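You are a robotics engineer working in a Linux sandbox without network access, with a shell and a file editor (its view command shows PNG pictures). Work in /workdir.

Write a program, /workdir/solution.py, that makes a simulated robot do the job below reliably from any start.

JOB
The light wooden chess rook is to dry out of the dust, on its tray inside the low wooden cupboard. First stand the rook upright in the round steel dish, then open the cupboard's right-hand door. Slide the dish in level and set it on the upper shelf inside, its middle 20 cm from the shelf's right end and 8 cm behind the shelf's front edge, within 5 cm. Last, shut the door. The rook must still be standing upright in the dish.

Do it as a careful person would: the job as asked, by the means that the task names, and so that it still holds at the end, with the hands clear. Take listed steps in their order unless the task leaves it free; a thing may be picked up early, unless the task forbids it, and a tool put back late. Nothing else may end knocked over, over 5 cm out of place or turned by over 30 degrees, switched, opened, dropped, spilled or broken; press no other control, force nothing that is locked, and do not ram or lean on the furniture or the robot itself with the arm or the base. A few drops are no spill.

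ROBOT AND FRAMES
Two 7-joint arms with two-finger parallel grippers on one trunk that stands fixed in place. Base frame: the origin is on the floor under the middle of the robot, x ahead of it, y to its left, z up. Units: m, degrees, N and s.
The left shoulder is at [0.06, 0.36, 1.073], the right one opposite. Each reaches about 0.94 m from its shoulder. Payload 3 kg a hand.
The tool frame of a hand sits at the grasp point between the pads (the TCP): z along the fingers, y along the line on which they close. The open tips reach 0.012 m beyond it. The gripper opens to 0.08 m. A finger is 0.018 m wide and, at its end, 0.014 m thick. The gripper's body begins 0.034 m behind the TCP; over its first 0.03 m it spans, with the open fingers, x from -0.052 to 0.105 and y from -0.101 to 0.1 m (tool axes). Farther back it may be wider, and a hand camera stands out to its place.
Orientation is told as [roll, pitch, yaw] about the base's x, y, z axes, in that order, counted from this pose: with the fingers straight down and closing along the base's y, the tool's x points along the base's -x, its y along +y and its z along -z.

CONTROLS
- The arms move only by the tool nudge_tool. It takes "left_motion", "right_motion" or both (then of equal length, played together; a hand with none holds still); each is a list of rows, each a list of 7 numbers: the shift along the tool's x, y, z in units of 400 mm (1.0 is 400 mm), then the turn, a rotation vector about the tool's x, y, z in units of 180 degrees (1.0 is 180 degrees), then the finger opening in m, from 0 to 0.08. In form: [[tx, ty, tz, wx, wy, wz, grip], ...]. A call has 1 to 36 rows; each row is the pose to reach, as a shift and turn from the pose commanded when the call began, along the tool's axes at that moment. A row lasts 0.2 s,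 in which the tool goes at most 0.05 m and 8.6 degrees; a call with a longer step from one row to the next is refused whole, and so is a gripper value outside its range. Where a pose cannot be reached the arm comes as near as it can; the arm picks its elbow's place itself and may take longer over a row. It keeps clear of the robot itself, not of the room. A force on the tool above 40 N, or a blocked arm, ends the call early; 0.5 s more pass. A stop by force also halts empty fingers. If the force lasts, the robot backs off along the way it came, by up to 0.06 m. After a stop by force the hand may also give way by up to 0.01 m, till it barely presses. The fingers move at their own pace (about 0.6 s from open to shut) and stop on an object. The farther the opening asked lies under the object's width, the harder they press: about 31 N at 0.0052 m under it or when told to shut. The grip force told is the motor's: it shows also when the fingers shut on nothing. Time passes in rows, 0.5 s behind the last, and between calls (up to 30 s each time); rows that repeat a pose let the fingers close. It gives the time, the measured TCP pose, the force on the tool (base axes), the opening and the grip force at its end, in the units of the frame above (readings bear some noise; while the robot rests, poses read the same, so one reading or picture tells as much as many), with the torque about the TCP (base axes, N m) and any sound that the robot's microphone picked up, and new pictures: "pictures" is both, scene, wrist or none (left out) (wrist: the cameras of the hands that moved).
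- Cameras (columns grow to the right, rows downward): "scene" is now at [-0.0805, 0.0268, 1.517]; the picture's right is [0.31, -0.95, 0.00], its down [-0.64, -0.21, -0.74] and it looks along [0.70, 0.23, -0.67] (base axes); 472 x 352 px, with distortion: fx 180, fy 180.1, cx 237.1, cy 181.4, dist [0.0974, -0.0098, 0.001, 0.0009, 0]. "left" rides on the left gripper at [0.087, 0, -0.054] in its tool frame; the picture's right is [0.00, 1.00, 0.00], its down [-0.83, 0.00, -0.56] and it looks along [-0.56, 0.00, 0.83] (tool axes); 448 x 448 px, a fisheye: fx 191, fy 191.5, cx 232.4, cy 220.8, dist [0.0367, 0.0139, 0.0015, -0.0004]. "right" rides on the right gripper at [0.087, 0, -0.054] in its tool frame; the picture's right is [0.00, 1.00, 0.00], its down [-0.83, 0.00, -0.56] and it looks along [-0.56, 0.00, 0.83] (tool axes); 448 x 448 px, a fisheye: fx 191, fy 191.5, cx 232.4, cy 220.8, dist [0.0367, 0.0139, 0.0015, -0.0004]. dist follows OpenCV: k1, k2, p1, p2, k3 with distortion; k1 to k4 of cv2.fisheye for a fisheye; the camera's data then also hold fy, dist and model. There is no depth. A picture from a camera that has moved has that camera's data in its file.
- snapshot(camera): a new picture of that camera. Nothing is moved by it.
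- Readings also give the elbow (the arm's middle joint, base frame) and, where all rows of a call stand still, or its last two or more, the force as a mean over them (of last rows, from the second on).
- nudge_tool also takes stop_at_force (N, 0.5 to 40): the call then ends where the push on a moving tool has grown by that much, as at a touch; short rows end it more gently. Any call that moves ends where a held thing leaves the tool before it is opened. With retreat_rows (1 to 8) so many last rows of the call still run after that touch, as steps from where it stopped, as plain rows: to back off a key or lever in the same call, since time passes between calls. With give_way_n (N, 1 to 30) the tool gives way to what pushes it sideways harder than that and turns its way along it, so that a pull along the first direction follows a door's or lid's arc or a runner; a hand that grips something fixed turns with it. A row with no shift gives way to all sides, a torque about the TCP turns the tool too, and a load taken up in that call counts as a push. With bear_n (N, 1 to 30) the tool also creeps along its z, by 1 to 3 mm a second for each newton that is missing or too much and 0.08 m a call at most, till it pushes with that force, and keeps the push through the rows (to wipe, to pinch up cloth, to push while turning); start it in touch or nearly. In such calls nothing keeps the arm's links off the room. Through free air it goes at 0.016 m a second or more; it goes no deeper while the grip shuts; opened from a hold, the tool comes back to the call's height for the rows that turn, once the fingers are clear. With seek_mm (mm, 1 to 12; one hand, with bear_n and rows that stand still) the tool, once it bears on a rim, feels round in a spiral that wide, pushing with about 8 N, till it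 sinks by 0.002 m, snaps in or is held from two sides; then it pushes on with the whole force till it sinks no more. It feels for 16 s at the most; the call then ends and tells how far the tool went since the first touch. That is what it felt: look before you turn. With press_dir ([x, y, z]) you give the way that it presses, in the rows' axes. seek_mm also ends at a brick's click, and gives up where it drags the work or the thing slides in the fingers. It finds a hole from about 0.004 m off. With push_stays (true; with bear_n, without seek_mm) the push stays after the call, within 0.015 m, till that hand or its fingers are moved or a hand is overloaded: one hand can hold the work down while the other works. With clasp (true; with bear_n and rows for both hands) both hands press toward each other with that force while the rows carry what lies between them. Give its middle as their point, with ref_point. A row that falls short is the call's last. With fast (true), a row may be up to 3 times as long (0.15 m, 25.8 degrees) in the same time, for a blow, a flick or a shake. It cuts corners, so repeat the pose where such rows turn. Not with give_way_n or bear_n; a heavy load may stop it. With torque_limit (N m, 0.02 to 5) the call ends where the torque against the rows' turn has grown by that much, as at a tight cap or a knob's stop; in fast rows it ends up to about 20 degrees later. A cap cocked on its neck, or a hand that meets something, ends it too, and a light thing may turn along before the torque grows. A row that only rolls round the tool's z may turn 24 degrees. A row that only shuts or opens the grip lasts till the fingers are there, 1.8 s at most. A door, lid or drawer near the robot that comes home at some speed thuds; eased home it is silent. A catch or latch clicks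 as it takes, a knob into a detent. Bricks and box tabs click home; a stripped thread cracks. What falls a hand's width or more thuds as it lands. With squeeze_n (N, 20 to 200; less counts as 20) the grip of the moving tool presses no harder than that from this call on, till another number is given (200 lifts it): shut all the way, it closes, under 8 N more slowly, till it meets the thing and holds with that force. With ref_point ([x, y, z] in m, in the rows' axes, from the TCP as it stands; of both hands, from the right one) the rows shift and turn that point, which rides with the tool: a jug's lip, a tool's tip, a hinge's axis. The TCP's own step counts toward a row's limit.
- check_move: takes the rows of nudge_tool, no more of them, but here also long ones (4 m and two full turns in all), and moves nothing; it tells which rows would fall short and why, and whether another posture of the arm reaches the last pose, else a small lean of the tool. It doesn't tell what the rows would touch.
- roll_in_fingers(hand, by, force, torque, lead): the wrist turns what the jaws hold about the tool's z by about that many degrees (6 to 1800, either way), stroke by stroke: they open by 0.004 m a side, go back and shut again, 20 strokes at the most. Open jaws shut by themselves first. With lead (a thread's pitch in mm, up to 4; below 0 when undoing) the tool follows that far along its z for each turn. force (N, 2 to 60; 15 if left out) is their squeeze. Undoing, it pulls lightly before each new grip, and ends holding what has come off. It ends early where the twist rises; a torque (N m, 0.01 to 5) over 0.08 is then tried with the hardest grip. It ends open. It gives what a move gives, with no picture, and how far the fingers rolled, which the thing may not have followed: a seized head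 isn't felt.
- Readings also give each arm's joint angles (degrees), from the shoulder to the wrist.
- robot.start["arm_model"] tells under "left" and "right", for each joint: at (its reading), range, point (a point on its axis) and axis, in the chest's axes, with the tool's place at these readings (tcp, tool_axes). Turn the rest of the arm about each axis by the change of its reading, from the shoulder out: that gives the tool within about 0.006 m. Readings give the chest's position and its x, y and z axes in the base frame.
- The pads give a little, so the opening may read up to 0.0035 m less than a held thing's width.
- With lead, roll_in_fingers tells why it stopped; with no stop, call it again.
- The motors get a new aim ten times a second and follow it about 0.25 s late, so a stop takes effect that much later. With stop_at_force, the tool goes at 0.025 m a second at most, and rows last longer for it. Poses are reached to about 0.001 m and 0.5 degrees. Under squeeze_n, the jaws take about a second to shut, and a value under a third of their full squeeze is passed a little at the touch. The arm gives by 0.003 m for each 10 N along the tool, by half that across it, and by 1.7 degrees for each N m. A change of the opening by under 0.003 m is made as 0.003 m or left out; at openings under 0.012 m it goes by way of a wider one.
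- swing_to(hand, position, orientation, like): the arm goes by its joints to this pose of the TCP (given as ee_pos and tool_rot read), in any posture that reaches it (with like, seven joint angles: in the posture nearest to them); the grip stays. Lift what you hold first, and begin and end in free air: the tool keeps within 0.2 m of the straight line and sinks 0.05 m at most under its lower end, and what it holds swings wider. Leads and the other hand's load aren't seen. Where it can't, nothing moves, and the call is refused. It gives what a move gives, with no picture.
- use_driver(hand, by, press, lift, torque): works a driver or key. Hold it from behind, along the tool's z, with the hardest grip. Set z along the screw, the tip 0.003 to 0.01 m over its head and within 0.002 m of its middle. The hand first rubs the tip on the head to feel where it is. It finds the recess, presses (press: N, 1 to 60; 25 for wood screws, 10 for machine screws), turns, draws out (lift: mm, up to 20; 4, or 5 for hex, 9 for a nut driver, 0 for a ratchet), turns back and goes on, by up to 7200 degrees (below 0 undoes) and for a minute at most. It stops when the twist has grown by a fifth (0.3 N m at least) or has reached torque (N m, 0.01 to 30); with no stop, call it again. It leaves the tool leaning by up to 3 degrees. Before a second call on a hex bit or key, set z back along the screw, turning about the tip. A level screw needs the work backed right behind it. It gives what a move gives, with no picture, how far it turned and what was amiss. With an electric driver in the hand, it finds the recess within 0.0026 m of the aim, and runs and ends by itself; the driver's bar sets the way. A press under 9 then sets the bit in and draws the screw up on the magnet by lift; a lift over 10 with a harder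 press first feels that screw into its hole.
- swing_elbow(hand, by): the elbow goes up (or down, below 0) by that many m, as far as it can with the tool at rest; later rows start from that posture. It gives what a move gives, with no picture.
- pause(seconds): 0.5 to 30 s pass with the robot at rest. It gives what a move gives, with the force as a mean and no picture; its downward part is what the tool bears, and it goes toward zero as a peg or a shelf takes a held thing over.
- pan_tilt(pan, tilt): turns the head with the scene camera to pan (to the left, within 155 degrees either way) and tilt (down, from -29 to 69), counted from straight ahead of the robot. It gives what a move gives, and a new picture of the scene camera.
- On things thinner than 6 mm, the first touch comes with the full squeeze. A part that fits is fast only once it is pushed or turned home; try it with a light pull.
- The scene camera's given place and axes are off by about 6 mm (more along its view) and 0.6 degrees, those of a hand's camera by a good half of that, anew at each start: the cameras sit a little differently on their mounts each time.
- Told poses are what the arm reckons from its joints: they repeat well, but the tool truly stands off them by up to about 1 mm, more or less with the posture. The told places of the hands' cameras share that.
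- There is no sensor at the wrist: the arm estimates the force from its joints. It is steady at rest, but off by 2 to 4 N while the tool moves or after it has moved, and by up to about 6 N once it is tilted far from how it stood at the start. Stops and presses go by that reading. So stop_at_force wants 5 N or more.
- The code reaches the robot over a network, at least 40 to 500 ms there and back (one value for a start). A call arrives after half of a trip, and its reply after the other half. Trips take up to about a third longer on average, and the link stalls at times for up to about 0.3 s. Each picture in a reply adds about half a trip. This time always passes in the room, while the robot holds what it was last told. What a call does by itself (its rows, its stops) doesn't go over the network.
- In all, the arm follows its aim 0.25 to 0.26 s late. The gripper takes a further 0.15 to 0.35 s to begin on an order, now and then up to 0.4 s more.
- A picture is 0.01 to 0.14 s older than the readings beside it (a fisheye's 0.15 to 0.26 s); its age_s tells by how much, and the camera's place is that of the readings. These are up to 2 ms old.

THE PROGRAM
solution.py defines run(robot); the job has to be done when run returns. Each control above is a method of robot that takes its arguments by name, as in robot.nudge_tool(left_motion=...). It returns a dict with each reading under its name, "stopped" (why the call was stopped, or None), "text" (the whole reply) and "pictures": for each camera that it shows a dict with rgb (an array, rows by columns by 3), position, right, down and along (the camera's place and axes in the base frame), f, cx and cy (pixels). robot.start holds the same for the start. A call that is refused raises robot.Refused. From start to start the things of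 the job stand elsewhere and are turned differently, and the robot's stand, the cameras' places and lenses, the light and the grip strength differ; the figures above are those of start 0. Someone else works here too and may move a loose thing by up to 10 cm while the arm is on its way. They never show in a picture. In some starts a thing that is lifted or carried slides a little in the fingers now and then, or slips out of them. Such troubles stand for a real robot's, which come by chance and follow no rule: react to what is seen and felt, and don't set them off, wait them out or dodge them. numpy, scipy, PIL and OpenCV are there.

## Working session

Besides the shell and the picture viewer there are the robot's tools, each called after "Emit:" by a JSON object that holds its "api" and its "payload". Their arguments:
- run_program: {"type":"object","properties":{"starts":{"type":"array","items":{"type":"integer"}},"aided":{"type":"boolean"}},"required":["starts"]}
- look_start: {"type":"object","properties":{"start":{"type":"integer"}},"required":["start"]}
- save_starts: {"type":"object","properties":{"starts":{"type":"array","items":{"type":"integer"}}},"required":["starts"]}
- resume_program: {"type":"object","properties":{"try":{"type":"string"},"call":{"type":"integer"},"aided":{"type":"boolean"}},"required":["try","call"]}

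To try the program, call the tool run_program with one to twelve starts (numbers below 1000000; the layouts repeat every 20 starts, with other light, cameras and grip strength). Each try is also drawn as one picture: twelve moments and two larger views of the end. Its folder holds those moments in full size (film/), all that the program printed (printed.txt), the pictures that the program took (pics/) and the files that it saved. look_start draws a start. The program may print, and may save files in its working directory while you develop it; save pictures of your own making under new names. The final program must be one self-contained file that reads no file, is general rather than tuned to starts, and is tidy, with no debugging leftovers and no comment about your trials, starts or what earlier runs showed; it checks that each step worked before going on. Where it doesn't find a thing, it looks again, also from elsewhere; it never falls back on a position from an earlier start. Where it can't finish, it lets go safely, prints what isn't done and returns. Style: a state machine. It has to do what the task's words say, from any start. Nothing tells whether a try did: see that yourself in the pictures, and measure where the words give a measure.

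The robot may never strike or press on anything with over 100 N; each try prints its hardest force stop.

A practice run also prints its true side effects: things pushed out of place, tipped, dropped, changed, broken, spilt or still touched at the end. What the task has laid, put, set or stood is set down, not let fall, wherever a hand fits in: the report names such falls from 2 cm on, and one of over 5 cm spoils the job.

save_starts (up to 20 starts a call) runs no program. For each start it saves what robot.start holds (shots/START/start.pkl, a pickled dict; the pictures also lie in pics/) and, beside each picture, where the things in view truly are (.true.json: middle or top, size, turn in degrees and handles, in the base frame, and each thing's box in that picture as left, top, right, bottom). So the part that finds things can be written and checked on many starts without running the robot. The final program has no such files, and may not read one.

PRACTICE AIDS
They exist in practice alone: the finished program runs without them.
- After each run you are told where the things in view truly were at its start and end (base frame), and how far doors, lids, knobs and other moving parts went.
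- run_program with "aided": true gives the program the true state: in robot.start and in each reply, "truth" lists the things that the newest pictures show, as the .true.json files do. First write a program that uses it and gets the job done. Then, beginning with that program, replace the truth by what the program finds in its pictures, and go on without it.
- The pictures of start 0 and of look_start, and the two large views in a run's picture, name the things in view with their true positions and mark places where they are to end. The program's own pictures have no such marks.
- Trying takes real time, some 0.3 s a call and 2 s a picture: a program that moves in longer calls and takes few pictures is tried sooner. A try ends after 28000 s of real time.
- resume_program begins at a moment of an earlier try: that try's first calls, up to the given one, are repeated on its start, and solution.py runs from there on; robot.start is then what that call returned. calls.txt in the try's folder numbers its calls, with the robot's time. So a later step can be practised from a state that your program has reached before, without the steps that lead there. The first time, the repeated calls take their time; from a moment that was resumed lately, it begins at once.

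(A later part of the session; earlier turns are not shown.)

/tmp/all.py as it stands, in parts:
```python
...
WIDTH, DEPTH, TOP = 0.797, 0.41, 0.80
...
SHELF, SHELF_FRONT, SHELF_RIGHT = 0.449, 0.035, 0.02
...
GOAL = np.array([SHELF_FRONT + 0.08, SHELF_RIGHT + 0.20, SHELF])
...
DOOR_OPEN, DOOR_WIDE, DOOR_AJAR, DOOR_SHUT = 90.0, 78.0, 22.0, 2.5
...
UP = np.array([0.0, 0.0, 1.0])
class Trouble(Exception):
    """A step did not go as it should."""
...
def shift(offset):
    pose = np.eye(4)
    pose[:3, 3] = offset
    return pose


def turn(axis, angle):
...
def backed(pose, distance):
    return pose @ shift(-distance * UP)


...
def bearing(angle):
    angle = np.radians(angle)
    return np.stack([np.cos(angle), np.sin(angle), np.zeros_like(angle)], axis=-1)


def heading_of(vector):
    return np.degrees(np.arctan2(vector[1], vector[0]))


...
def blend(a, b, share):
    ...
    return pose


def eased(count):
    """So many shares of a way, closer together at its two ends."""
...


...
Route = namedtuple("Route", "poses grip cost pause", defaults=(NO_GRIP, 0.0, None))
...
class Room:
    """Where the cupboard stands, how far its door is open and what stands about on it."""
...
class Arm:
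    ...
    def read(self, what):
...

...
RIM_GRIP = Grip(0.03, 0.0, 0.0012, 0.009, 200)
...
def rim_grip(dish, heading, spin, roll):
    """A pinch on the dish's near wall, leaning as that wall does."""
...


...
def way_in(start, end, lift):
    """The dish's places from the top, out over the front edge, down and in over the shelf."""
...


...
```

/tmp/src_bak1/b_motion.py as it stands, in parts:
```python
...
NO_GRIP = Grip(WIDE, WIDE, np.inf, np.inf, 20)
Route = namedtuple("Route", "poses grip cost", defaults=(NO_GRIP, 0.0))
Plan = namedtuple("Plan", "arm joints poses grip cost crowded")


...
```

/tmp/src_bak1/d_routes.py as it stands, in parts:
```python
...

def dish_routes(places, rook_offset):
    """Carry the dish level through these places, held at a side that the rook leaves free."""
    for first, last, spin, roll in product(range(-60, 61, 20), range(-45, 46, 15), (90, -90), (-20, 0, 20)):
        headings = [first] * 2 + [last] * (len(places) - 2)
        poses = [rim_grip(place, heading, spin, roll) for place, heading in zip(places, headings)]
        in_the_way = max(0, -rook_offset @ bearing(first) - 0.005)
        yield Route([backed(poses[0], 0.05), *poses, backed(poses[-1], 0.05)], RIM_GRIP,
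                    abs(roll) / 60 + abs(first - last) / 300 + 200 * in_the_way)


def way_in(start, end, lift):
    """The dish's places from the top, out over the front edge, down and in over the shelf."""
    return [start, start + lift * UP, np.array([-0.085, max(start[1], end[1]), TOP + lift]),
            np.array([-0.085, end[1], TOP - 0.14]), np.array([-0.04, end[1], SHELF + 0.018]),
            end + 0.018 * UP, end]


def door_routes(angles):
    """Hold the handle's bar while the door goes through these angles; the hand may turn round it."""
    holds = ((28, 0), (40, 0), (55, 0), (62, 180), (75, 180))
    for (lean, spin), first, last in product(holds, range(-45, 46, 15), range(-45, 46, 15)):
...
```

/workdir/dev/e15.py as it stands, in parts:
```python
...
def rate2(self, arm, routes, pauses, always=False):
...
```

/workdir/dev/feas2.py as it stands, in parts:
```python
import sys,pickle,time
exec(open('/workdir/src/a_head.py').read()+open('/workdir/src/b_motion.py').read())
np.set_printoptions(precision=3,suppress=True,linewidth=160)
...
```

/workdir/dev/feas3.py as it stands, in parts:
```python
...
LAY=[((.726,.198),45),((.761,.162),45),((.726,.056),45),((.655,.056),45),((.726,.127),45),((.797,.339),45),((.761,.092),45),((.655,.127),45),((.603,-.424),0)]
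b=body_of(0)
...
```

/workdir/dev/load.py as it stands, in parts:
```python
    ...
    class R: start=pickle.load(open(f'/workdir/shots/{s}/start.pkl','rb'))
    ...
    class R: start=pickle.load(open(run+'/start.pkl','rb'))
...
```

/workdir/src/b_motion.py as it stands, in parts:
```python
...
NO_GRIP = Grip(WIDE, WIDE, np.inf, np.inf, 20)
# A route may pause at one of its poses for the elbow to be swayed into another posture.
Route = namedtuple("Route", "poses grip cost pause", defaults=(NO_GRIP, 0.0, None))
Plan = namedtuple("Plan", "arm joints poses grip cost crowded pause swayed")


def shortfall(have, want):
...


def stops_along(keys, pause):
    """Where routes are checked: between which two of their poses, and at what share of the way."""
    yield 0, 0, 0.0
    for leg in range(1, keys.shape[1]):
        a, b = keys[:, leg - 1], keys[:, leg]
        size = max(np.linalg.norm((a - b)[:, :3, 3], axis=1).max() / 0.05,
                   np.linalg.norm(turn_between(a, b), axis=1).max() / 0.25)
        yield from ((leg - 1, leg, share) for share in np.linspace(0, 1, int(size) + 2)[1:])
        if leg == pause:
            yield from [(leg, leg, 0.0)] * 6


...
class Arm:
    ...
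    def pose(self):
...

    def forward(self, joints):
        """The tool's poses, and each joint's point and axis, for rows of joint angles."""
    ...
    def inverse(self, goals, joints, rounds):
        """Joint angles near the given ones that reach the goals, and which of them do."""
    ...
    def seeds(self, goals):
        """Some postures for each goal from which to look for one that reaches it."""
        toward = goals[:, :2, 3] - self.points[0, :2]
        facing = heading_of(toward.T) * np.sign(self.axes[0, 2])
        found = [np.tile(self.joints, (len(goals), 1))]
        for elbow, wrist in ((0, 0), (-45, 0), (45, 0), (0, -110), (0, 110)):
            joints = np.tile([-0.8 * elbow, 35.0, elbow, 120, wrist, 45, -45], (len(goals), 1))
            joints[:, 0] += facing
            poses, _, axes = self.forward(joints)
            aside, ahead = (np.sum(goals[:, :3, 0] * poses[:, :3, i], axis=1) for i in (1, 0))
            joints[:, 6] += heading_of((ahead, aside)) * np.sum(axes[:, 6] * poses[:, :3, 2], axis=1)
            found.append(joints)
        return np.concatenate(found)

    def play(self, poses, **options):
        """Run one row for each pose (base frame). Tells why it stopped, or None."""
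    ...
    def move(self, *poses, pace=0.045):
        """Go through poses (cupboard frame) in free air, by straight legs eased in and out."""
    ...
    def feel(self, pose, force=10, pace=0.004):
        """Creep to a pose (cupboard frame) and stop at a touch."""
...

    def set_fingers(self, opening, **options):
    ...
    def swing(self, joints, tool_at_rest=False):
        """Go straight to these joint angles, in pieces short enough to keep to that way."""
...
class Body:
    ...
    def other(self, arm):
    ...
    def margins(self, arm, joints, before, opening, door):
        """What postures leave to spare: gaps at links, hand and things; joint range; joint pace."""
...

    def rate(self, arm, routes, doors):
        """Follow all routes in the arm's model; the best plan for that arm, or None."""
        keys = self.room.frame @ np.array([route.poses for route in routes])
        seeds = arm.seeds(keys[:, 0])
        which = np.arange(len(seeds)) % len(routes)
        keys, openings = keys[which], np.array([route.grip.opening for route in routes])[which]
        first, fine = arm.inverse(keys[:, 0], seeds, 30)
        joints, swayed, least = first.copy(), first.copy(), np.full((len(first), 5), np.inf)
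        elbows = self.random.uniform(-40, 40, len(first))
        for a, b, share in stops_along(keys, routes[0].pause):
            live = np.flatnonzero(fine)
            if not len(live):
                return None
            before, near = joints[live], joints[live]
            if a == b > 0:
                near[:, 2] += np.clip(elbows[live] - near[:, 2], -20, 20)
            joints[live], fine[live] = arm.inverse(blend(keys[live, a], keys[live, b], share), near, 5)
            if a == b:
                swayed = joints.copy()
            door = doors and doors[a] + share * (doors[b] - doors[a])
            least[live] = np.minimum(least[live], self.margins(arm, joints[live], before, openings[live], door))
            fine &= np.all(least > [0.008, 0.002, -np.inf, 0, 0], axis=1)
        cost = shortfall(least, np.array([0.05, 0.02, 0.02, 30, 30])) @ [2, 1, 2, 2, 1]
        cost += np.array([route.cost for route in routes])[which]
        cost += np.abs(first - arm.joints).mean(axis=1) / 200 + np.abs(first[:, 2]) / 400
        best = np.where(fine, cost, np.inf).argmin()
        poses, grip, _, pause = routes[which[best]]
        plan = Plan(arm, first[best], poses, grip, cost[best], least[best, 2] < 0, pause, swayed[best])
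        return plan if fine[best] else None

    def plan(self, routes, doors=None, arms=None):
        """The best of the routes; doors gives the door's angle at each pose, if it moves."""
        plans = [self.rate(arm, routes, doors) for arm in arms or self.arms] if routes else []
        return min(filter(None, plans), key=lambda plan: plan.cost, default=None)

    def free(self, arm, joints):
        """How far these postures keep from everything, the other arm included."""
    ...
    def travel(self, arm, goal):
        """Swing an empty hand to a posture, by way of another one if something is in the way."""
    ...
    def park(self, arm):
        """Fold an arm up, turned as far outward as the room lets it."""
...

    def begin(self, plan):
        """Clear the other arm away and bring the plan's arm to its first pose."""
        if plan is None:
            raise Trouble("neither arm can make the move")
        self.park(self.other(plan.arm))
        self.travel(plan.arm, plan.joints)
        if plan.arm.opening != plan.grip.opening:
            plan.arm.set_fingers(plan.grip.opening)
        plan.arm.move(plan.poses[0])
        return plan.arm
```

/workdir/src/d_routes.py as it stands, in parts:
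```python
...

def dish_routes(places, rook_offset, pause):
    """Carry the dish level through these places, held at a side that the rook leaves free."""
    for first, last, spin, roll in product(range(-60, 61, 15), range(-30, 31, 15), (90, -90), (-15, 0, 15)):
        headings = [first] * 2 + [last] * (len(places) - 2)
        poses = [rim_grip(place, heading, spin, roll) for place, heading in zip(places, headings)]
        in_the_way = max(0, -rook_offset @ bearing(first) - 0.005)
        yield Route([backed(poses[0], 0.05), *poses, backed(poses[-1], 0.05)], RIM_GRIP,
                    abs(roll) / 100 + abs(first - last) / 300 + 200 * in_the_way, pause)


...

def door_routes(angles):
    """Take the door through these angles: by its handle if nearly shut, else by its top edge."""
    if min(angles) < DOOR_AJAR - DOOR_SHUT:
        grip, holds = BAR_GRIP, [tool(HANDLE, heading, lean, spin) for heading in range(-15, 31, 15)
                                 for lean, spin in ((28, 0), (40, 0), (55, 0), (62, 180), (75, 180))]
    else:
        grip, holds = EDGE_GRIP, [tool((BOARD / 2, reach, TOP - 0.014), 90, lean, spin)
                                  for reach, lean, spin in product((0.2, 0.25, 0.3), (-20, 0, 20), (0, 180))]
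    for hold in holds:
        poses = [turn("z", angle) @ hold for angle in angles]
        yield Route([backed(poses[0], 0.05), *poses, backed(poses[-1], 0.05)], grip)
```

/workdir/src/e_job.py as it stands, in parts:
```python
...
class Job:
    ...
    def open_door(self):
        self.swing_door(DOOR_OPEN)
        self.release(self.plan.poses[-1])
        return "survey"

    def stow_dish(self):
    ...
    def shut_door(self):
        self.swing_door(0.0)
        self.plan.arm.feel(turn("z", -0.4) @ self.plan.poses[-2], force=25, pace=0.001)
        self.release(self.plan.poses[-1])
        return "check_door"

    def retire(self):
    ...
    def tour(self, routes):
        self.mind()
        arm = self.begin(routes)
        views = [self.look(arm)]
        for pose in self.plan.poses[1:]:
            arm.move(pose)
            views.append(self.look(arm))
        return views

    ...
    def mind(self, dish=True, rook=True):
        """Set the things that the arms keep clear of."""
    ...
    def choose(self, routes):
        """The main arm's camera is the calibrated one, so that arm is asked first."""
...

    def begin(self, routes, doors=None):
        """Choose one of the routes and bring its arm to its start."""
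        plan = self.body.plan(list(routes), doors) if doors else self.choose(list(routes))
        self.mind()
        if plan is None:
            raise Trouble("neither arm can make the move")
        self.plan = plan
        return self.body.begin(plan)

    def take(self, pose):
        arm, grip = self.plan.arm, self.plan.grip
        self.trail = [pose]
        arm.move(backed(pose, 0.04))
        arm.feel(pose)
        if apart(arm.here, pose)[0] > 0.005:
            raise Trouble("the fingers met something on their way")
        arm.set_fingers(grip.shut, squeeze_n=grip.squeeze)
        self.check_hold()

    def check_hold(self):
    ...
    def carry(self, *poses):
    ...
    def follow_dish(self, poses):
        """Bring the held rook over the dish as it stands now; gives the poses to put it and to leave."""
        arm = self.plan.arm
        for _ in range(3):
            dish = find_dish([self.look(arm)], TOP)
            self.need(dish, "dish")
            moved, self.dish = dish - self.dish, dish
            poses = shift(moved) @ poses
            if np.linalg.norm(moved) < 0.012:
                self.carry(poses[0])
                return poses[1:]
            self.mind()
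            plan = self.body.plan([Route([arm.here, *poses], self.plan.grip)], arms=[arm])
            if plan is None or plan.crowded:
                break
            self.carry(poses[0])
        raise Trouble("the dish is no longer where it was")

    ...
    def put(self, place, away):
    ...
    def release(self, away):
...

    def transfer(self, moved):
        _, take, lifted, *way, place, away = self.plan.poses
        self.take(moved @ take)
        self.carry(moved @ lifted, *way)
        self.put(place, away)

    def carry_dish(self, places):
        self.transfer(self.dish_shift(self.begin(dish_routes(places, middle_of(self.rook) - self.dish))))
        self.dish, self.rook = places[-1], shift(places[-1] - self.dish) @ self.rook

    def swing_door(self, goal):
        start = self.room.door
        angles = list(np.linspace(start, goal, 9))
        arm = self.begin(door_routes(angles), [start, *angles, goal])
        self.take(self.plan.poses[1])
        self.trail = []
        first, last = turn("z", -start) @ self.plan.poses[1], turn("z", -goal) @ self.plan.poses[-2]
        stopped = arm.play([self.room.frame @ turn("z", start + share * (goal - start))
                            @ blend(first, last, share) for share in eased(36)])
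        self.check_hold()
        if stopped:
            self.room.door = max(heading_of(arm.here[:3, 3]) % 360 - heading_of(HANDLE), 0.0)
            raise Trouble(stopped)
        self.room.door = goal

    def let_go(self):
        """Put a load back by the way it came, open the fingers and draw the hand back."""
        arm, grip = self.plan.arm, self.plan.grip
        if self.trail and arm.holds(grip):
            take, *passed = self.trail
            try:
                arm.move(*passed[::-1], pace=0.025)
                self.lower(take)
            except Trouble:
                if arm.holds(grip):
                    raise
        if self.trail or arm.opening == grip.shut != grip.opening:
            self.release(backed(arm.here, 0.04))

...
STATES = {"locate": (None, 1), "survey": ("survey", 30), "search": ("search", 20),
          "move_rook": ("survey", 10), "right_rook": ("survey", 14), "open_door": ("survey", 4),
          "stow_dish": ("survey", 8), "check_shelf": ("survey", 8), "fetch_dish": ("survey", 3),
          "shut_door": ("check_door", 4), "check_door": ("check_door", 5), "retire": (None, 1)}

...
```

```bash
cd /workdir && cat > dev/e16.py <<'EOF'
exec(open('/workdir/dev/e15.py').read().split("for piv,yaw")[0])
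import sys
for piv,yaw in [LAY[i] for i in map(int,sys.argv[1:])]:
    b.room=Room(shift([*piv,0])@turn('z',yaw)); print('==',piv,yaw); b.room.door=90
    arm=b.arms[0 if yaw else 1]
    for dish in ([.134,.279,.8],):
     for mid,cy in product((0,45,75),(.279,.2)):
      for pauses,always in (((),False),((5,),False)):
        T=list(product(range(-60, 91, 30), range(-30, 31, 15), (90, -90), (-15, 0, 15))); R=[]
        pl=way_in(np.array(dish),GOAL,.018); pl[2][1]=cy
        for first,last,spin,roll in T:
            poses=[rim_grip(p,h,spin,roll) for p,h in zip(pl,[first,first,mid,(mid+last)/2,last,last,last])]
            R.append(Route([backed(poses[0],.05),*poses,backed(poses[-1],.05)],RIM_GRIP))
        t=time.time(); p=rate2(b,arm,R,pauses,always)
        print('  ',mid,cy,pauses,p,'%.1f'%(time.time()-t))
EOF
(python dev/e16.py 2 7 | sed 's/array//g;s/  */ /g' > /tmp/a.txt &  python dev/e16.py 3 5 | sed 's/array//g;s/  */ /g' > /tmp/b.txt; wait; cat /tmp/a.txt /tmp/b.txt)
```

```text
== (0.726, 0.056) 45
 0 0.279 () ((0, 30, 90, -15), 1.93, ([ 0.022, 0.036, 5.907, 29.727]), ([ 47, 15, -37, 151, 4, -8, -39]), ([ 50, 84, -25, 97, 35, -2, -6]), 1, 5) 1.4
 0 0.279 (5,) ((-30, 0, 90, 0), 2.07, ([ 0.011, 0.028, 10.794, 29.327]), ([ 50, 13, -43, 151, 5, -1, -70]), ([ 45, 79, -21, 102, 32, -2, -36]), -22, 4) 1.6
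 0 0.2 () ((-60, 0, 90, -15), 1.6, ([ 0.03 , 0.023, 5.93 , 29.52 ]), ([ 18, 11, -20, 141, 66, 27, -169]), ([ 51, 84, -27, 89, 145, 8, -141]), -1, 14) 1.4
 0 0.2 (5,) ((30, 15, 90, -15), 1.57, ([ 0.023, 0.028, 8.724, 32.7 ]), ([ 84, 42, -64, 137, 48, 17, -33]), ([ 34, 80, -8, 97, 52, -19, -51]), 5, 11) 1.7
 45 0.279 () ((-60, -15, 90, 15), 1.86, ([ 0.03 , 0.023, 4.268, 22.792]), ([ 55, 16, -51, 153, -2, -7, -92]), ([ 60, 87, -33, 97, 46, 15, -50]), -12, 7) 1.5
 45 0.279 (5,) ((-60, -15, 90, 15), 1.96, ([ 0.023, 0.023, 5.682, 22.792]), ([ 55, 16, -51, 153, -2, -7, -92]), ([ 58, 86, -32, 98, 40, 13, -46]), -22, 4) 1.8
 45 0.2 () ((-60, -15, 90, 0), 1.86, ([ 0.024, 0.025, 11.636, 7.835]), ([ -29, 11, 32, 150, 29, -1, -133]), ([ 31, 78, -6, 99, 60, -16, -90]), -7, 16) 1.6
 45 0.2 (5,) ((-60, -15, 90, 0), 1.77, ([ 0.024, 0.025, 9.292, 14.967]), ([ 11, 10, -4, 146, 59, 4, -157]), ([ 39, 81, -12, 89, 101, -8, -124]), 10, 19) 1.8
 75 0.279 () ((-60, -15, 90, 0), 1.76, ([ 0.024, 0.025, 11.239, 10.542]), ([ -29, 11, 32, 150, 29, -1, -133]), ([ 31, 78, -4, 98, 65, -16, -96]), 15, 11) 1.7
 75 0.279 (5,) ((30, 15, 90, -15), 1.71, ([ 0.022, 0.028, 8.115, 34.277]), ([ 84, 42, -64, 137, 48, 17, -33]), ([ 31, 81, -4, 94, 61, -21, -63]), 21, 22) 1.8
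 75 0.2 () ((-60, -15, 90, 0), 1.75, ([ 0.024, 0.025, 11.541, 10.376]), ([ -29, 11, 32, 150, 29, -1, -133]), ([ 31, 78, -5, 99, 61, -16, -91]), -2, 14) 1.6
 75 0.2 (5,) ((30, 15, 90, -15), 1.21, ([ 0.035, 0.028, 8.388, 34.063]), ([ 84, 42, -64, 137, 48, 17, -33]), ([ 33, 81, -5, 95, 57, -20, -58]), 4, 23) 1.8
== (0.655, 0.127) 45
 0 0.279 () ((-60, 0, 90, 0), 1.39, ([ 0.028, 0.025, 8.881, 32.074]), ([ 66, 7, -68, 154, 79, 12, -182]), ([ 41, 80, -18, 93, 140, -6, -146]), 13, 16) 1.3
 0 0.279 (5,) ((-60, 0, 90, 0), 1.39, ([ 0.028, 0.025, 8.881, 32.074]), ([ 66, 7, -68, 154, 79, 12, -182]), ([ 41, 80, -18, 93, 139, -6, -146]), -17, 15) 1.5
 0 0.2 () ((0, 30, 90, -15), 1.71, ([ 0.038, 0.036, 4.049, 21.009]), ([ 31, 6, -29, 164, 11, -15, -56]), ([ 36, 78, -12, 111, 41, -21, -24]), -6, 6) 1.3
 0 0.2 (5,) ((0, 30, 90, -15), 1.3, ([ 0.032, 0.036, 8.341, 26.782]), ([ 46, 7, -47, 164, -3, -15, -44]), ([ 38, 78, -14, 112, 36, -21, -17]), 17, 5) 1.4
 45 0.279 () False 1.3
 45 0.279 (5,) None 1.6
 45 0.2 () ((-60, -15, 90, 15), 1.4, ([ 0.033, 0.023, 7.978, 20.81 ]), ([ 60, 9, -67, 166, -7, -15, -100]), ([ 56, 83, -25, 109, 68, 2, -75]), -2, 9) 1.4
 45 0.2 (5,) ((-60, -15, 90, 15), 1.36, ([ 0.033, 0.023, 8.425, 20.81 ]), ([ 60, 9, -67, 166, -7, -15, -100]), ([ 52, 81, -23, 112, 54, -2, -65]), -1, 8) 1.6
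 75 0.279 () ((-60, -15, 90, 15), 1.25, ([ 0.04 , 0.023, 7.519, 23.645]), ([ 60, 9, -67, 166, -7, -15, -100]), ([ 57, 84, -26, 109, 70, 2, -76]), -21, 8) 1.6
 75 0.279 (5,) ((-60, -15, 90, 15), 1.16, ([ 0.04 , 0.023, 8.425, 23.645]), ([ 60, 9, -67, 166, -7, -15, -100]), ([ 52, 81, -23, 112, 54, -2, -65]), 9, 9) 1.8
 75 0.2 () ((-60, -15, 90, 15), 1.26, ([ 0.04 , 0.023, 7.427, 23.189]), ([ 60, 9, -67, 166, -7, -15, -100]), ([ 57, 84, -26, 109, 70, 3, -77]), -12, 11) 1.6
 75 0.2 (5,) ((-60, -15, 90, 15), 1.16, ([ 0.04 , 0.023, 8.425, 23.189]), ([ 60, 9, -67, 166, -7, -15, -100]), ([ 54, 82, -24, 110, 62, 0, -71]), -12, 16) 1.8
== (0.655, 0.056) 45
 0 0.279 () ((0, 30, 90, -15), 2.61, ([ 0.012, 0.036, 5.413, 21.442]), ([ 74, 11, -60, 163, 7, -13, -40]), ([ 52, 80, -20, 110, 33, -12, -2]), -6, 1) 1.4
 0 0.279 (5,) ((0, 30, 90, -15), 2.65, ([ 0.011, 0.036, 5.413, 21.442]), ([ 74, 11, -60, 163, 7, -13, -40]), ([ 52, 80, -20, 110, 33, -12, -2]), -24, 1) 1.5
 0 0.2 () ((0, 15, -90, 15), 1.99, ([ 0.025, 0.036, 4. , 34.986]), ([ 57, 14, -35, 140, 131, -8, 24]), ([ 59, 84, -27, 93, 151, 1, 53]), 10, 4) 1.4
 0 0.2 (5,) ((-60, 30, 90, -15), 1.56, ([ 0.041, 0.023, 4. , 31.99 ]), ([ 65, 4, -67, 153, 72, 25, -176]), ([ 46, 85, -15, 81, 135, -16, -109]), 14, 6) 1.6
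 45 0.279 () ((-60, -15, 90, 15), 2.07, ([ 0.015, 0.023, 8.396, 25.047]), ([ 84, 15, -81, 166, -14, -12, -81]), ([ 63, 82, -27, 110, 48, 6, -50]), -12, 2) 1.5
 45 0.279 (5,) ((-60, -15, 90, 15), 2.07, ([ 0.015, 0.023, 8.396, 25.047]), ([ 84, 15, -81, 166, -14, -12, -81]), ([ 62, 82, -27, 110, 46, 6, -49]), -22, 3) 1.7
 45 0.2 () ((-60, -15, 90, 15), 1.41, ([ 0.029, 0.023, 8.396, 25.047]), ([ 84, 15, -81, 166, -14, -12, -81]), ([ 62, 82, -27, 110, 47, 6, -50]), 21, 2) 1.6
 45 0.2 (5,) ((-60, 0, 90, 15), 2.14, ([ 0.015, 0.023, 6.929, 28.743]), ([-97, -17, 95, 164, -35, -13, -64]), ([-113, -85, 146, 103, 50, 22, -35]), 0, 2) 1.7
 75 0.279 () ((-60, -15, 90, 15), 1.3, ([ 0.033, 0.023, 8.396, 25.047]), ([ 84, 15, -81, 166, -14, -12, -81]), ([ 63, 82, -28, 109, 50, 6, -52]), -10, 2) 1.6
 75 0.279 (5,) ((-60, -15, 90, 15), 1.97, ([ 0.016, 0.023, 8.396, 25.047]), ([ 84, 15, -81, 166, -14, -12, -81]), ([ 60, 80, -26, 111, 40, 4, -45]), -9, 5) 1.7
 75 0.2 () ((-60, -15, 90, 15), 1.3, ([ 0.033, 0.023, 8.396, 25.047]), ([ 84, 15, -81, 166, -14, -12, -81]), ([ 63, 82, -27, 109, 50, 6, -52]), -19, 4) 1.5
 75 0.2 (5,) ((60, 30, 90, -15), 1.65, ([ 0.018, 0.023, 10.662, 37.466]), ([ 91, 45, -71, 137, 31, 32, 11]), ([ 52, 80, -20, 109, 37, -12, -6]), 17, 8) 1.7
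== (0.797, 0.339) 45
 0 0.279 () ((-60, -15, 90, 15), 1.76, ([ 0.031, 0.023, 4.52 , 26.26 ]), ([ -41, 26, 12, 128, -17, 1, -116]), ([ 13, 85, -26, 88, 6, 2, -51]), -20, 41) 1.3
 0 0.279 (5,) ((30, 0, 90, 0), 1.62, ([ 0.028, 0.028, 6.559, 28.75 ]), ([ 32, 42, -49, 113, 21, 29, -39]), ([ 3, 82, -15, 88, 18, -5, -60]), -1, 31) 1.6
 0 0.2 () ((-60, 0, 90, 0), 1.76, ([ 0.028, 0.025, 5.652, 23.933]), ([ -44, 27, 16, 120, 24, 20, -156]), ([ 5, 83, -14, 87, 29, -5, -70]), 7, 33) 1.4
 0 0.2 (5,) ((-30, 0, 90, 0), 1.62, ([ 0.028, 0.028, 6.578, 31.198]), ([ -30, 24, 7, 128, 7, 7, -107]), ([ 3, 82, -15, 88, 17, -5, -59]), -1, 32) 1.5
 45 0.279 () ((-60, 0, 90, 0), 1.72, ([ 0.028, 0.025, 5.996, 23.663]), ([ -44, 27, 16, 120, 24, 20, -156]), ([ 4, 82, -15, 88, 25, -5, -66]), 12, 27) 1.4
 45 0.279 (5,) ((-30, 0, 90, 0), 1.64, ([ 0.028, 0.028, 6.362, 29.806]), ([ -30, 24, 7, 128, 7, 7, -107]), ([ 4, 82, -15, 88, 20, -5, -62]), 9, 26) 1.6
 45 0.2 () ((-60, 0, 90, 0), 1.7, ([ 0.028, 0.025, 6.202, 23.619]), ([ -44, 27, 16, 120, 24, 20, -156]), ([ 4, 82, -15, 88, 23, -5, -64]), 1, 27) 1.4
 45 0.2 (5,) ((-60, 0, 90, 0), 1.66, ([ 0.028, 0.025, 6.547, 23.797]), ([ -35, 26, 7, 119, 32, 22, -162]), ([ 3, 82, -15, 88, 18, -5, -60]), -23, 26) 1.6
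 75 0.279 () ((-60, 0, 90, 0), 1.69, ([ 0.028, 0.025, 6.065, 26.087]), ([ -44, 27, 16, 120, 24, 20, -156]), ([ 4, 82, -15, 88, 24, -5, -66]), -8, 20) 1.6
 75 0.279 (5,) ((30, 0, 90, 0), 1.63, ([ 0.028, 0.028, 6.467, 36.567]), ([ 32, 42, -49, 113, 21, 29, -39]), ([ 4, 82, -15, 88, 19, -5, -61]), 0, 29) 1.8
 75 0.2 () ((-60, 0, 90, 0), 1.68, ([ 0.028, 0.025, 6.188, 25.055]), ([ -44, 27, 16, 120, 24, 20, -156]), ([ 4, 82, -15, 88, 23, -5, -64]), -5, 19) 1.6
 75 0.2 (5,) ((0, 0, 90, 0), 1.69, ([ 0.028, 0.036, 5.891, 34.276]), ([ 14, 29, -32, 125, 15, 11, -72]), ([ 4, 82, -14, 87, 27, -5, -68]), 22, 26) 1.8
```

```bash
cd /workdir && python - <<'EOF'
p='src/b_motion.py'; s=open(p).read()
s=s.replace('''# A route may pause at one of its poses for the elbow to be swayed into another posture.
Route = namedtuple("Route", "poses grip cost pause", defaults=(NO_GRIP, 0.0, None))
Plan = namedtuple("Plan", "arm joints poses grip cost crowded pause swayed")
''','''Route = namedtuple("Route", "poses grip cost", defaults=(NO_GRIP, 0.0))
Plan = namedtuple("Plan", "arm joints poses grip cost crowded")
''')
s=s.replace("def stops_along(keys, pause):","def stops_along(keys):")
s=s.replace('''        if leg == pause:
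            yield from [(leg, leg, 0.0)] * 6
''','')
old=s[s.index("    def rate(self, arm, routes, doors):"):s.index("    def plan(self, routes, doors=None, arms=None):")]
new='''    def rate(self, arm, routes, doors=None, seeds=None):
        """Follow all routes in the arm's model; the best plan for that arm, or None."""
        keys = self.room.frame @ np.array([route.poses for route in routes])
        seeds = arm.seeds(keys[:, 0]) if seeds is None else seeds
        which = np.arange(len(seeds)) % len(routes)
        keys, openings = keys[which], np.array([route.grip.opening for route in routes])[which]
        first, fine = arm.inverse(keys[:, 0], seeds, 30)
        joints, least = first.copy(), np.full((len(first), 5), np.inf)
        for a, b, share in stops_along(keys):
            live = np.flatnonzero(fine)
            if not len(live):
                return None
            before, door = joints[live], doors and doors[a] + share * (doors[b] - doors[a])
            joints[live], fine[live] = arm.inverse(blend(keys[live, a], keys[live, b], share), before, 5)
            least[live] = np.minimum(least[live], self.margins(arm, joints[live], before, openings[live], door))
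            fine &= np.all(least > [0.008, 0.002, -np.inf, 0, 0], axis=1)
        cost = shortfall(least, np.array([0.05, 0.02, 0.02, 30, 30])) @ [2, 1, 2, 2, 1]
        cost += np.array([route.cost for route in routes])[which]
        cost += np.abs(first - arm.joints).mean(axis=1) / 200 + np.abs(first[:, 2]) / 400
        best = np.where(fine, cost, np.inf).argmin()
        poses, grip, _ = routes[which[best]]
        self.dbg = least[best], joints[best], fine.sum()
        return Plan(arm, first[best], poses, grip, cost[best], least[best, 2] < 0) if fine[best] else None

'''
s=s.replace(old,new)
old=s[s.index("        for elbow, wrist in ((0, 0)"):s.index("            poses, _, axes = self.forward(joints)\n            aside")]
new='''        for elbow, wrist in ((0, 0), (-45, 0), (45, 0), (0, -100), (0, 100)):
            joints = np.tile([0.0, 35, elbow, 120, wrist, 45, -45], (len(goals), 1))
            joints[:, [2, 4]] += self.body.random.normal(0, [15, 25], (len(goals), 2))
            joints[:, 0] = facing - 0.8 * joints[:, 2]
'''
s=s.replace(old,new)
open(p,'w').write(s)

p='src/d_routes.py'; s=open(p).read()
old=s[s.index("def dish_routes("):s.index("def door_routes(")]
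new='''def dish_routes(places, rook_offset):
    """Carry the dish level through these places, held at a side that the rook leaves free."""
    sides = [range(-60, 61, 30) if place[2] > SHELF + 0.1 else range(-30, 31, 15) for place in places]
    middles = (-50, 0, 35, 70) if len(places) > 4 else (0,)
    for first, middle, last, spin, roll in product(sides[0], middles, sides[-1], (90, -90), (-15, 0, 15)):
        headings = [first] * 2 + [middle] * (len(places) - 4) + [last] * 2
        poses = [rim_grip(place, heading, spin, roll) for place, heading in zip(places, headings)]
        in_the_way = max(0, -rook_offset @ bearing(first) - 0.005)
        yield Route([backed(poses[0], 0.05), *poses, backed(poses[-1], 0.05)], RIM_GRIP,
                    abs(roll) / 100 + np.abs(np.diff(headings)).sum() / 600 + 200 * in_the_way)


def way_in(start, end, lift):
    """The dish's places from the top, out over the front edge, down and in over the shelf."""
    return [start, start + lift * UP, np.array([-0.075, end[1], TOP + lift]),
            np.array([-0.075, end[1], TOP - 0.14]), np.array([-0.04, end[1], SHELF + 0.018]),
            end + 0.018 * UP, end]


'''
s=s.replace(old,new)
open(p,'w').write(s)
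EOF
cat > dev/e17.py <<'EOF'
exec(open('/workdir/dev/feas3.py').read().split("def diag")[0])
import sys
for piv,yaw in [LAY[i] for i in map(int,sys.argv[1:])]:
    b.room=Room(shift([*piv,0])@turn('z',yaw)); print('==',piv,yaw); b.room.door=90
    arm=b.arms[0 if yaw else 1]
    for dish in ([.134,.279,.8],[.09,.36,.8]):
      for style in (0,1,1):
        T=list(product(range(-60, 61, 30),(-50,0,35,70), range(-30, 31, 15), (90, -90), (-15, 0, 15))); R=[]
        pl=way_in(np.array(dish),GOAL,.018)
        for first,mid,last,spin,roll in T:
            hs=[first,first,mid,(mid+last)/2,last,last,last] if style else [first,first,mid,mid,mid,last,last]
            poses=[rim_grip(p,h,spin,roll) for p,h in zip(pl,hs)]
            R.append(Route([backed(poses[0],.05),*poses,backed(poses[-1],.05)],RIM_GRIP,abs(roll)/100+np.abs(np.diff(hs)).sum()/600))
        t=time.time(); p=b.rate(arm,R)
        print('  ',dish[:2],style,p and ([t for t,r in zip(T,R) if r.poses is p.poses][0],round(float(p.cost),2),b.dbg[0][[0,1,3,4]],p.joints.round().astype(int),b.dbg[1].round().astype(int),int(b.dbg[2])),'%.1f'%(time.time()-t))
EOF
(python dev/e17.py 2 7 0 6| sed 's/array//g;s/  */ /g' > /tmp/a.txt &  python dev/e17.py 3 5 8 4| sed 's/array//g;s/  */ /g' > /tmp/b.txt; wait; cat /tmp/a.txt /tmp/b.txt)
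```

```text
== (0.726, 0.056) 45
 [0.134, 0.279] 0 ((-30, 0, 0, 90, -15), 2.28, ([ 0.03 , 0.024, 4.568, 36.175]), ([ 31, 12, -21, 143, 88, 8, -153]), ([ 55, 86, -30, 90, 142, 10, -134]), 24) 5.6
 [0.134, 0.279] 1 ((0, 0, 15, 90, -15), 1.72, ([ 0.036, 0.036, 8.382, 26.607]), ([ 50, 18, -31, 144, 62, -5, -89]), ([ 33, 81, -5, 95, 57, -20, -58]), 47) 5.6
 [0.134, 0.279] 1 ((-30, 0, 15, 90, -15), 1.9, ([ 0.04 , 0.024, 6.04 , 26.729]), ([-48, 16, 50, 153, 14, -8, -94]), ([ 32, 81, -4, 95, 59, -20, -61]), 44) 5.5
 [0.09, 0.36] 0 ((-60, -50, -15, -90, 0), 2.24, ([ 0.024, 0.025, 4.752, 29.816]), ([ -5, 0, 11, 157, 80, 3, 2]), ([ 34, 83, -13, 75, 151, -13, 1]), 32) 5.1
 [0.09, 0.36] 1 ((0, 0, 15, 90, -15), 1.73, ([ 0.04 , 0.042, 6.108, 28.761]), ([ 11, 5, 7, 163, 47, -17, -78]), ([ 32, 81, -4, 95, 59, -20, -61]), 34) 5.4
 [0.09, 0.36] 1 ((-30, 0, 15, 90, -15), 2.03, ([ 0.04 , 0.034, 5.532, 20.505]), ([-62, 7, 42, 164, -55, -15, -43]), ([ 31, 81, -4, 94, 60, -21, -63]), 40) 5.5
== (0.655, 0.127) 45
 [0.134, 0.279] 0 ((60, 70, 15, 90, 0), 2.15, ([ 0.013, 0.025, 14.283, 36.698]), ([ 73, 39, -66, 129, 21, 45, 8]), ([ 42, 76, -19, 112, 35, -6, -27]), 17) 4.9
 [0.134, 0.279] 1 ((-30, 70, -15, 90, 15), 1.83, ([ 0.037, 0.028, 11.219, 30.879]), ([ 89, 24, -81, 161, 7, 2, -67]), ([ 50, 80, -23, 113, 46, -4, -59]), 29) 5.0
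 [0.134, 0.279] 1 ((0, 35, -15, 90, 15), 1.66, ([ 0.035, 0.036, 11.582, 37.539]), ([ 91, 38, -76, 147, 22, 28, -45]), ([ 50, 80, -22, 113, 43, -4, -56]), 24) 5.1
 [0.09, 0.36] 0 ((30, 35, 15, 90, 0), 2.22, ([ 0.014, 0.046, 12.975, 32.58 ]), ([105, 29, -90, 161, 21, 20, -20]), ([ 42, 76, -19, 112, 34, -6, -27]), 5) 3.7
 [0.09, 0.36] 1 ((30, 70, 0, 90, 0), 2.09, ([ 0.028, 0.046, 8.422, 31.41 ]), ([105, 36, -86, 160, 36, 23, -30]), ([ 29, 75, -7, 113, 45, -21, -61]), 8) 3.6
 [0.09, 0.36] 1 ((60, 70, -15, 90, 15), 1.65, ([ 0.04 , 0.023, 10.741, 35.353]), ([ 80, 48, -76, 133, 34, 63, -5]), ([ 51, 80, -23, 112, 51, -3, -63]), 11) 3.7
== (0.726, 0.198) 45
 [0.134, 0.279] 0 ((0, 35, 30, 90, -15), 1.38, ([ 0.041, 0.036, 8.933, 32.437]), ([-10, 13, -1, 151, -5, -10, -54]), ([ 25, 81, -14, 100, 38, -16, -31]), 108) 5.4
 [0.134, 0.279] 1 ((0, 35, 30, 90, -15), 1.38, ([ 0.041, 0.036, 8.993, 32.437]), ([-10, 13, -1, 151, -5, -10, -54]), ([ 25, 81, -15, 101, 36, -16, -29]), 65) 5.2
 [0.134, 0.279] 1 ((0, 35, 30, 90, -15), 1.38, ([ 0.041, 0.036, 8.993, 32.437]), ([-10, 13, -1, 151, -5, -10, -54]), ([ 25, 81, -15, 101, 36, -16, -29]), 60) 5.6
 [0.09, 0.36] 0 ((0, 35, 30, 90, -15), 1.48, ([ 0.041, 0.042, 8.882, 32.198]), ([ -2, 6, -23, 163, -32, -17, -39]), ([ 25, 81, -14, 100, 39, -16, -33]), 72) 5.1
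 [0.09, 0.36] 1 ((-30, 0, 0, 90, 0), 1.49, ([ 0.028, 0.039, 10.43 , 24.762]), ([-36, 3, 8, 162, -36, -8, -66]), ([ 22, 77, -12, 104, 38, -14, -63]), 62) 5.1
 [0.09, 0.36] 1 ((-30, 0, 0, 90, 0), 1.59, ([ 0.028, 0.039, 9.168, 25.947]), ([-36, 3, 9, 162, -34, -8, -68]), ([ 21, 78, -11, 103, 43, -14, -69]), 80) 5.3
== (0.761, 0.092) 45
 [0.134, 0.279] 0 ((-60, 0, -15, 90, 0), 1.96, ([ 0.024, 0.025, 8.987, 29.639]), ([ 16, 14, -15, 139, 59, 10, -159]), ([ 29, 80, -9, 93, 65, -11, -97]), 46) 5.6
 [0.134, 0.279] 1 ((0, 0, 15, 90, -15), 1.93, ([ 0.04 , 0.036, 5.986, 24.389]), ([ 49, 23, -35, 137, 71, 1, -101]), ([ 28, 82, -7, 90, 59, -17, -65]), 59) 5.7
 [0.134, 0.279] 1 ((0, 0, 15, 90, -15), 1.86, ([ 0.038, 0.036, 6.235, 28.121]), ([ 39, 20, -26, 139, 59, -3, -91]), ([ 29, 82, -7, 91, 56, -16, -61]), 72) 6.0
 [0.09, 0.36] 0 ((-60, -50, 0, 90, -15), 2.29, ([ 0.028, 0.023, 6.071, 32.717]), ([ 30, 7, -42, 148, 65, 31, -178]), ([ 32, 82, -18, 79, 153, 1, -168]), 38) 5.5
 [0.09, 0.36] 1 ((0, 0, 15, 90, -15), 1.75, ([ 0.04 , 0.042, 5.952, 23.734]), ([ 8, 8, 1, 159, 35, -15, -75]), ([ 28, 82, -7, 90, 59, -17, -65]), 31) 5.9
 [0.09, 0.36] 1 ((0, 0, 15, 90, -15), 1.75, ([ 0.04 , 0.042, 5.952, 23.734]), ([ 8, 8, 1, 159, 35, -15, -75]), ([ 28, 82, -7, 90, 59, -17, -65]), 39) 5.9
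== (0.655, 0.056) 45
 [0.134, 0.279] 0 ((-30, 35, -15, 90, 15), 2.58, ([ 0.015, 0.028, 10.798, 32.546]), ([100, 25, -82, 159, 1, 8, -52]), ([ 61, 81, -26, 111, 41, 4, -45]), 7) 5.1
 [0.134, 0.279] 1 ((30, 0, 30, 90, -15), 1.81, ([ 0.034, 0.028, 9.648, 28.099]), ([ 97, 37, -70, 149, 50, 12, -32]), ([ 52, 81, -18, 106, 54, -11, -23]), 19) 5.3
 [0.134, 0.279] 1 ((0, 0, 30, 90, -15), 1.7, ([ 0.032, 0.036, 10.033, 27.069]), ([ 67, 9, -50, 163, 22, -13, -52]), ([ 52, 80, -18, 107, 49, -11, -18]), 16) 5.3
 [0.09, 0.36] 0 ((30, 35, 15, 90, 0), 2.47, ([ 0.01 , 0.046, 12.688, 34.751]), ([113, 32, -88, 158, 23, 27, -11]), ([ 54, 78, -23, 108, 40, 3, -22]), 2) 4.0
 [0.09, 0.36] 1 ((30, 70, 0, 90, 0), 2.09, ([ 0.017, 0.046, 14.189, 35.949]), ([113, 37, -86, 157, 33, 29, -19]), ([ 46, 76, -14, 111, 48, -11, -49]), 9) 4.2
 [0.09, 0.36] 1 ((0, 70, -15, 90, 15), 2.22, ([ 0.029, 0.048, 9.047, 35.711]), ([118, 37, -88, 160, 25, 30, -38]), ([ 64, 83, -28, 109, 51, 7, -53]), 6) 3.9
== (0.797, 0.339) 45
 [0.134, 0.279] 0 ((-60, 0, -15, -90, 0), 1.9, ([ 0.024, 0.025, 8.211, 30.173]), ([-31, 26, 3, 118, 36, 23, 16]), ([ -8, 80, -4, 90, 22, -12, 89]), 154) 5.7
 [0.134, 0.279] 1 ((0, 0, 0, 90, 0), 1.93, ([ 0.028, 0.037, 6.446, 31.198]), ([ 19, 30, -36, 125, 24, 12, -78]), ([ 4, 82, -15, 88, 19, -5, -61]), 106) 5.6
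 [0.134, 0.279] 1 ((-30, 0, 0, 90, 0), 2.03, ([ 0.028, 0.028, 5.332, 30.303]), ([ -12, 24, -9, 126, 33, 10, -127]), ([ 5, 83, -15, 87, 33, -4, -73]), 100) 5.5
 [0.09, 0.36] 0 ((-30, 0, -15, -90, 0), 1.86, ([ 0.024, 0.039, 8.246, 30.179]), ([-32, 16, 6, 139, 36, 5, 43]), ([ -8, 80, -4, 90, 21, -12, 90]), 155) 5.9
 [0.09, 0.36] 1 ((-30, 0, 0, 90, 0), 2.0, ([ 0.028, 0.039, 5.524, 30.388]), ([ -42, 16, 14, 140, 24, 3, -128]), ([ 5, 83, -14, 87, 31, -4, -71]), 112) 6.0
 [0.09, 0.36] 1 ((0, 0, 0, 90, 0), 1.93, ([ 0.028, 0.05 , 6.306, 31.025]), ([ 14, 20, -35, 139, 22, 4, -84]), ([ 4, 82, -15, 88, 21, -5, -63]), 93) 5.8
== (0.603, -0.424) 0
 [0.134, 0.279] 0 ((0, 0, 0, -90, 15), 1.4, ([ 0.026, 0.036, 12.807, 34.688]), ([ 25, 28, -2, 113, -44, 32, -27]), ([ 18, 76, -4, 84, -81, 18, 8]), 462) 5.5
 [0.134, 0.279] 1 ((-60, -50, 0, -90, 15), 1.34, ([ 0.03 , 0.023, 12.403, 27.344]), ([ 30, 53, -1, 67, -21, 77, 10]), ([ 25, 77, -12, 85, -70, 12, 5]), 290) 5.3
 [0.134, 0.279] 1 ((-60, -50, 0, -90, 15), 1.35, ([ 0.03 , 0.023, 12.363, 26.696]), ([ 30, 53, -2, 67, -21, 77, 10]), ([ 26, 77, -12, 85, -69, 12, 5]), 289) 5.1
 [0.09, 0.36] 0 ((-30, 0, 0, -90, 15), 1.34, ([ 0.03 , 0.034, 12.493, 29.296]), ([ 49, 39, -15, 93, -20, 56, -8]), ([ 24, 77, -11, 85, -72, 13, 6]), 475) 5.3
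 [0.09, 0.36] 1 ((0, 0, 0, -90, 15), 1.33, ([ 0.03 , 0.048, 12.528, 29.259]), ([ 43, 29, -12, 113, -36, 34, -25]), ([ 24, 77, -10, 85, -72, 13, 6]), 313) 5.3
 [0.09, 0.36] 1 ((-60, -50, 0, -90, 15), 1.34, ([ 0.03 , 0.023, 12.413, 27.497]), ([ 35, 55, 1, 62, -21, 82, 16]), ([ 25, 77, -12, 85, -70, 12, 5]), 321) 5.2
== (0.726, 0.127) 45
 [0.134, 0.279] 0 ((-60, 0, 0, 90, 0), 1.7, ([ 0.026, 0.025, 11.174, 23.362]), ([ -64, 16, 49, 150, -13, 1, -110]), ([ 35, 79, -16, 102, 45, -8, -58]), 72) 5.4
 [0.134, 0.279] 1 ((0, 0, 30, 90, -15), 1.74, ([ 0.034, 0.036, 7.439, 31.23 ]), ([ 20, 13, -20, 152, 3, -10, -49]), ([ 39, 82, -20, 99, 40, -10, -21]), 64) 5.7
 [0.134, 0.279] 1 ((-30, 0, 0, 90, 0), 1.52, ([ 0.028, 0.028, 10.995, 31.813]), ([ 31, 12, -30, 151, 21, -2, -94]), ([ 35, 79, -16, 102, 47, -8, -60]), 67) 6.0
 [0.09, 0.36] 0 ((30, 35, 0, 90, 0), 1.72, ([ 0.028, 0.046, 10.783, 36.732]), ([ 89, 40, -76, 147, 38, 28, -33]), ([ 35, 79, -16, 101, 50, -7, -62]), 42) 5.1
 [0.09, 0.36] 1 ((0, 70, 0, 90, 0), 1.93, ([ 0.028, 0.05 , 10.725, 27.386]), ([ 89, 21, -78, 160, 29, 4, -61]), ([ 35, 79, -16, 101, 50, -7, -62]), 29) 5.2
 [0.09, 0.36] 1 ((0, 0, 30, 90, -15), 1.9, ([ 0.032, 0.042, 6.858, 31.54 ]), ([ 28, 4, -33, 167, 1, -17, -53]), ([ 39, 82, -20, 100, 37, -10, -18]), 37) 5.1
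```

```bash
cd /workdir && python - <<'EOF'
p='src/d_routes.py'; s=open(p).read()
old=s[s.index("def dish_routes("):s.index("def way_in(")]
new='''def dish_routes(places, rook_offset):
    """Carry the dish level through these places, held at a side that the rook leaves free."""
    for on_top, in_front, inside, spin, roll in product(
            range(-60, 61, 30), (-50, 0, 35, 70), range(-30, 31, 15), (90, -90), (-15, 0, 15)):
        headings = [np.interp(z, (SHELF + 0.02, TOP), (inside, on_top if x > 0 else in_front))
                    for x, _, z in places]
        poses = [rim_grip(place, heading, spin, roll) for place, heading in zip(places, headings)]
        in_the_way = max(0, -rook_offset @ bearing(headings[0]) - 0.005)
        yield Route([backed(poses[0], 0.05), *poses, backed(poses[-1], 0.05)], RIM_GRIP,
                    abs(roll) / 100 + np.abs(np.diff(headings)).sum() / 600 + 200 * in_the_way)


'''
s=s.replace(old,new)
open(p,'w').write(s)

p='src/b_motion.py'; s=open(p).read()
old=s[s.index("    def begin(self, plan):"):]
new='''    def begin(self, plan):
        """Clear the other arm away and bring the plan's arm to its first pose."""
        self.park(self.other(plan.arm))
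        self.travel(plan.arm, plan.joints)
        if plan.arm.opening != plan.grip.opening:
            plan.arm.set_fingers(plan.grip.opening)
        plan.arm.move(plan.poses[0])
        return plan.arm

    def look_ahead(self, plan, poses):
        """Check the rest of a way from the posture at hand, and sway the elbow if that clearly helps."""
        arm, routes = plan.arm, [Route([plan.arm.here, *poses], plan.grip)]
        kept, swayed = (self.rate(arm, routes, seeds=arm.joints + np.outer(twists, np.eye(7)[2]))
                        for twists in ([0], range(-80, 81, 10)))
        if swayed is None or swayed.crowded > plan.crowded:
            raise Trouble(f"the {arm.name} arm has no clear way on")
        if kept is None or kept.cost > swayed.cost + 0.4:
            arm.swing(swayed.joints, tool_at_rest=True)

'''
s=s.replace(old,new)
open(p,'w').write(s)

p='src/e_job.py'; s=open(p).read()
s=s.replace('''        self.swing_door(DOOR_OPEN)
        self.release(self.plan.poses[-1])
        return "survey"
''','''        self.swing_door(DOOR_AJAR if self.room.door < DOOR_AJAR - DOOR_SHUT else DOOR_OPEN)
        return "survey" if self.room.door > DOOR_WIDE else "open_door"
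''')
s=s.replace('''        self.swing_door(0.0)
        self.plan.arm.feel(turn("z", -0.4) @ self.plan.poses[-2], force=25, pace=0.001)
        self.release(self.plan.poses[-1])
        return "check_door"
''','''        self.swing_door(DOOR_AJAR if self.room.door > DOOR_AJAR + DOOR_SHUT else 0.0)
        return "check_door" if self.room.door < DOOR_SHUT else "shut_door"
''')
old=s[s.index("    def swing_door(self, goal):"):s.index("    def let_go(self):")]
new='''    def swing_door(self, goal):
        """Take the door to an angle and let go of it; at 0 it is pressed home."""
        start = self.room.door
        angles = np.linspace(start, goal, 9)
        arm = self.begin(door_routes(angles), [start, *angles, goal])
        _, take, *_, end, away = self.plan.poses
        self.take(take)
        self.trail = []
        shares = eased(min(36, 8 + int(abs(goal - start) / 2)))
        stopped = arm.play([self.room.frame @ turn("z", share * (goal - start)) @ take for share in shares])
        self.room.door = max(start + heading_of((arm.here @ np.linalg.inv(take))[:3, 0]), 0.0)
        self.check_hold()
        if stopped:
            raise Trouble(stopped)
        if goal == 0:
            arm.feel(turn("z", -0.4) @ end, force=25, pace=0.001)
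        self.release(away)

'''
s=s.replace(old,new)
old=s[s.index("            self.mind()\n            plan = self.body.plan([Route"):s.index('''            self.carry(poses[0])
        raise Trouble("the dish is no''')]
s=s.replace(old,'''            self.mind()
            self.body.look_ahead(self.plan, poses)
''')
old=s[s.index("    def transfer(self, moved):"):s.index("    def carry_dish(")]
new='''    def transfer(self, moved):
        _, take, lifted, *rest = self.plan.poses
        self.take(moved @ take)
        self.carry(moved @ lifted)
        while len(rest) > 2:
            self.body.look_ahead(self.plan, rest)
            self.carry(rest.pop(0))
        self.put(*rest)

'''
s=s.replace(old,new)
open(p,'w').write(s)
EOF
grep -n "mind" src/e_job.py
```

```text
74:        self.mind(rook=False)
86:        self.mind(rook=False)
101:        self.mind(dish=False, rook=False)
109:        self.mind(dish=False, rook=False)
131:        self.mind()
171:        self.mind()
180:    def mind(self, dish=True, rook=True):
217:        self.mind()
254:            self.mind()
```

```bash
cd /workdir && python - <<'EOF'
p='src/e_job.py'; s=open(p).read()
old=s[s.index("    def begin(self, routes, doors=None):"):s.index("    def take(self, pose):")]
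new='''    def begin(self, routes, doors=None):
        """Choose one of the routes and bring its arm to its start, clear of all things on the way."""
        plan = self.body.plan(list(routes), doors) if doors else self.choose(list(routes))
        if plan is None:
            raise Trouble("neither arm can make the move")
        self.plan, minded = plan, self.room.things
        self.mind()
        self.body.begin(plan)
        self.room.things = minded
        return plan.arm

'''
s=s.replace(old,new)
s=s.replace('''        start = self.room.door
        angles = np.linspace(start, goal, 9)
''','''        self.mind()
        start = self.room.door
        angles = np.linspace(start, goal, 9)
''')
s=s.replace('"open_door": ("survey", 4)','"open_door": ("survey", 8)').replace('"shut_door": ("check_door", 4)','"shut_door": ("check_door", 8)')
open(p,'w').write(s)
p='src/b_motion.py'; s=open(p).read()
s=s.replace("        plan.arm.move(plan.poses[0])\n        return plan.arm\n","        plan.arm.move(plan.poses[0])\n")
open(p,'w').write(s)
EOF
cat src/*.py dev/wrap.py > solution.py; python -m pyflakes solution.py 2>/dev/null | head
```

```text
(no output)
```

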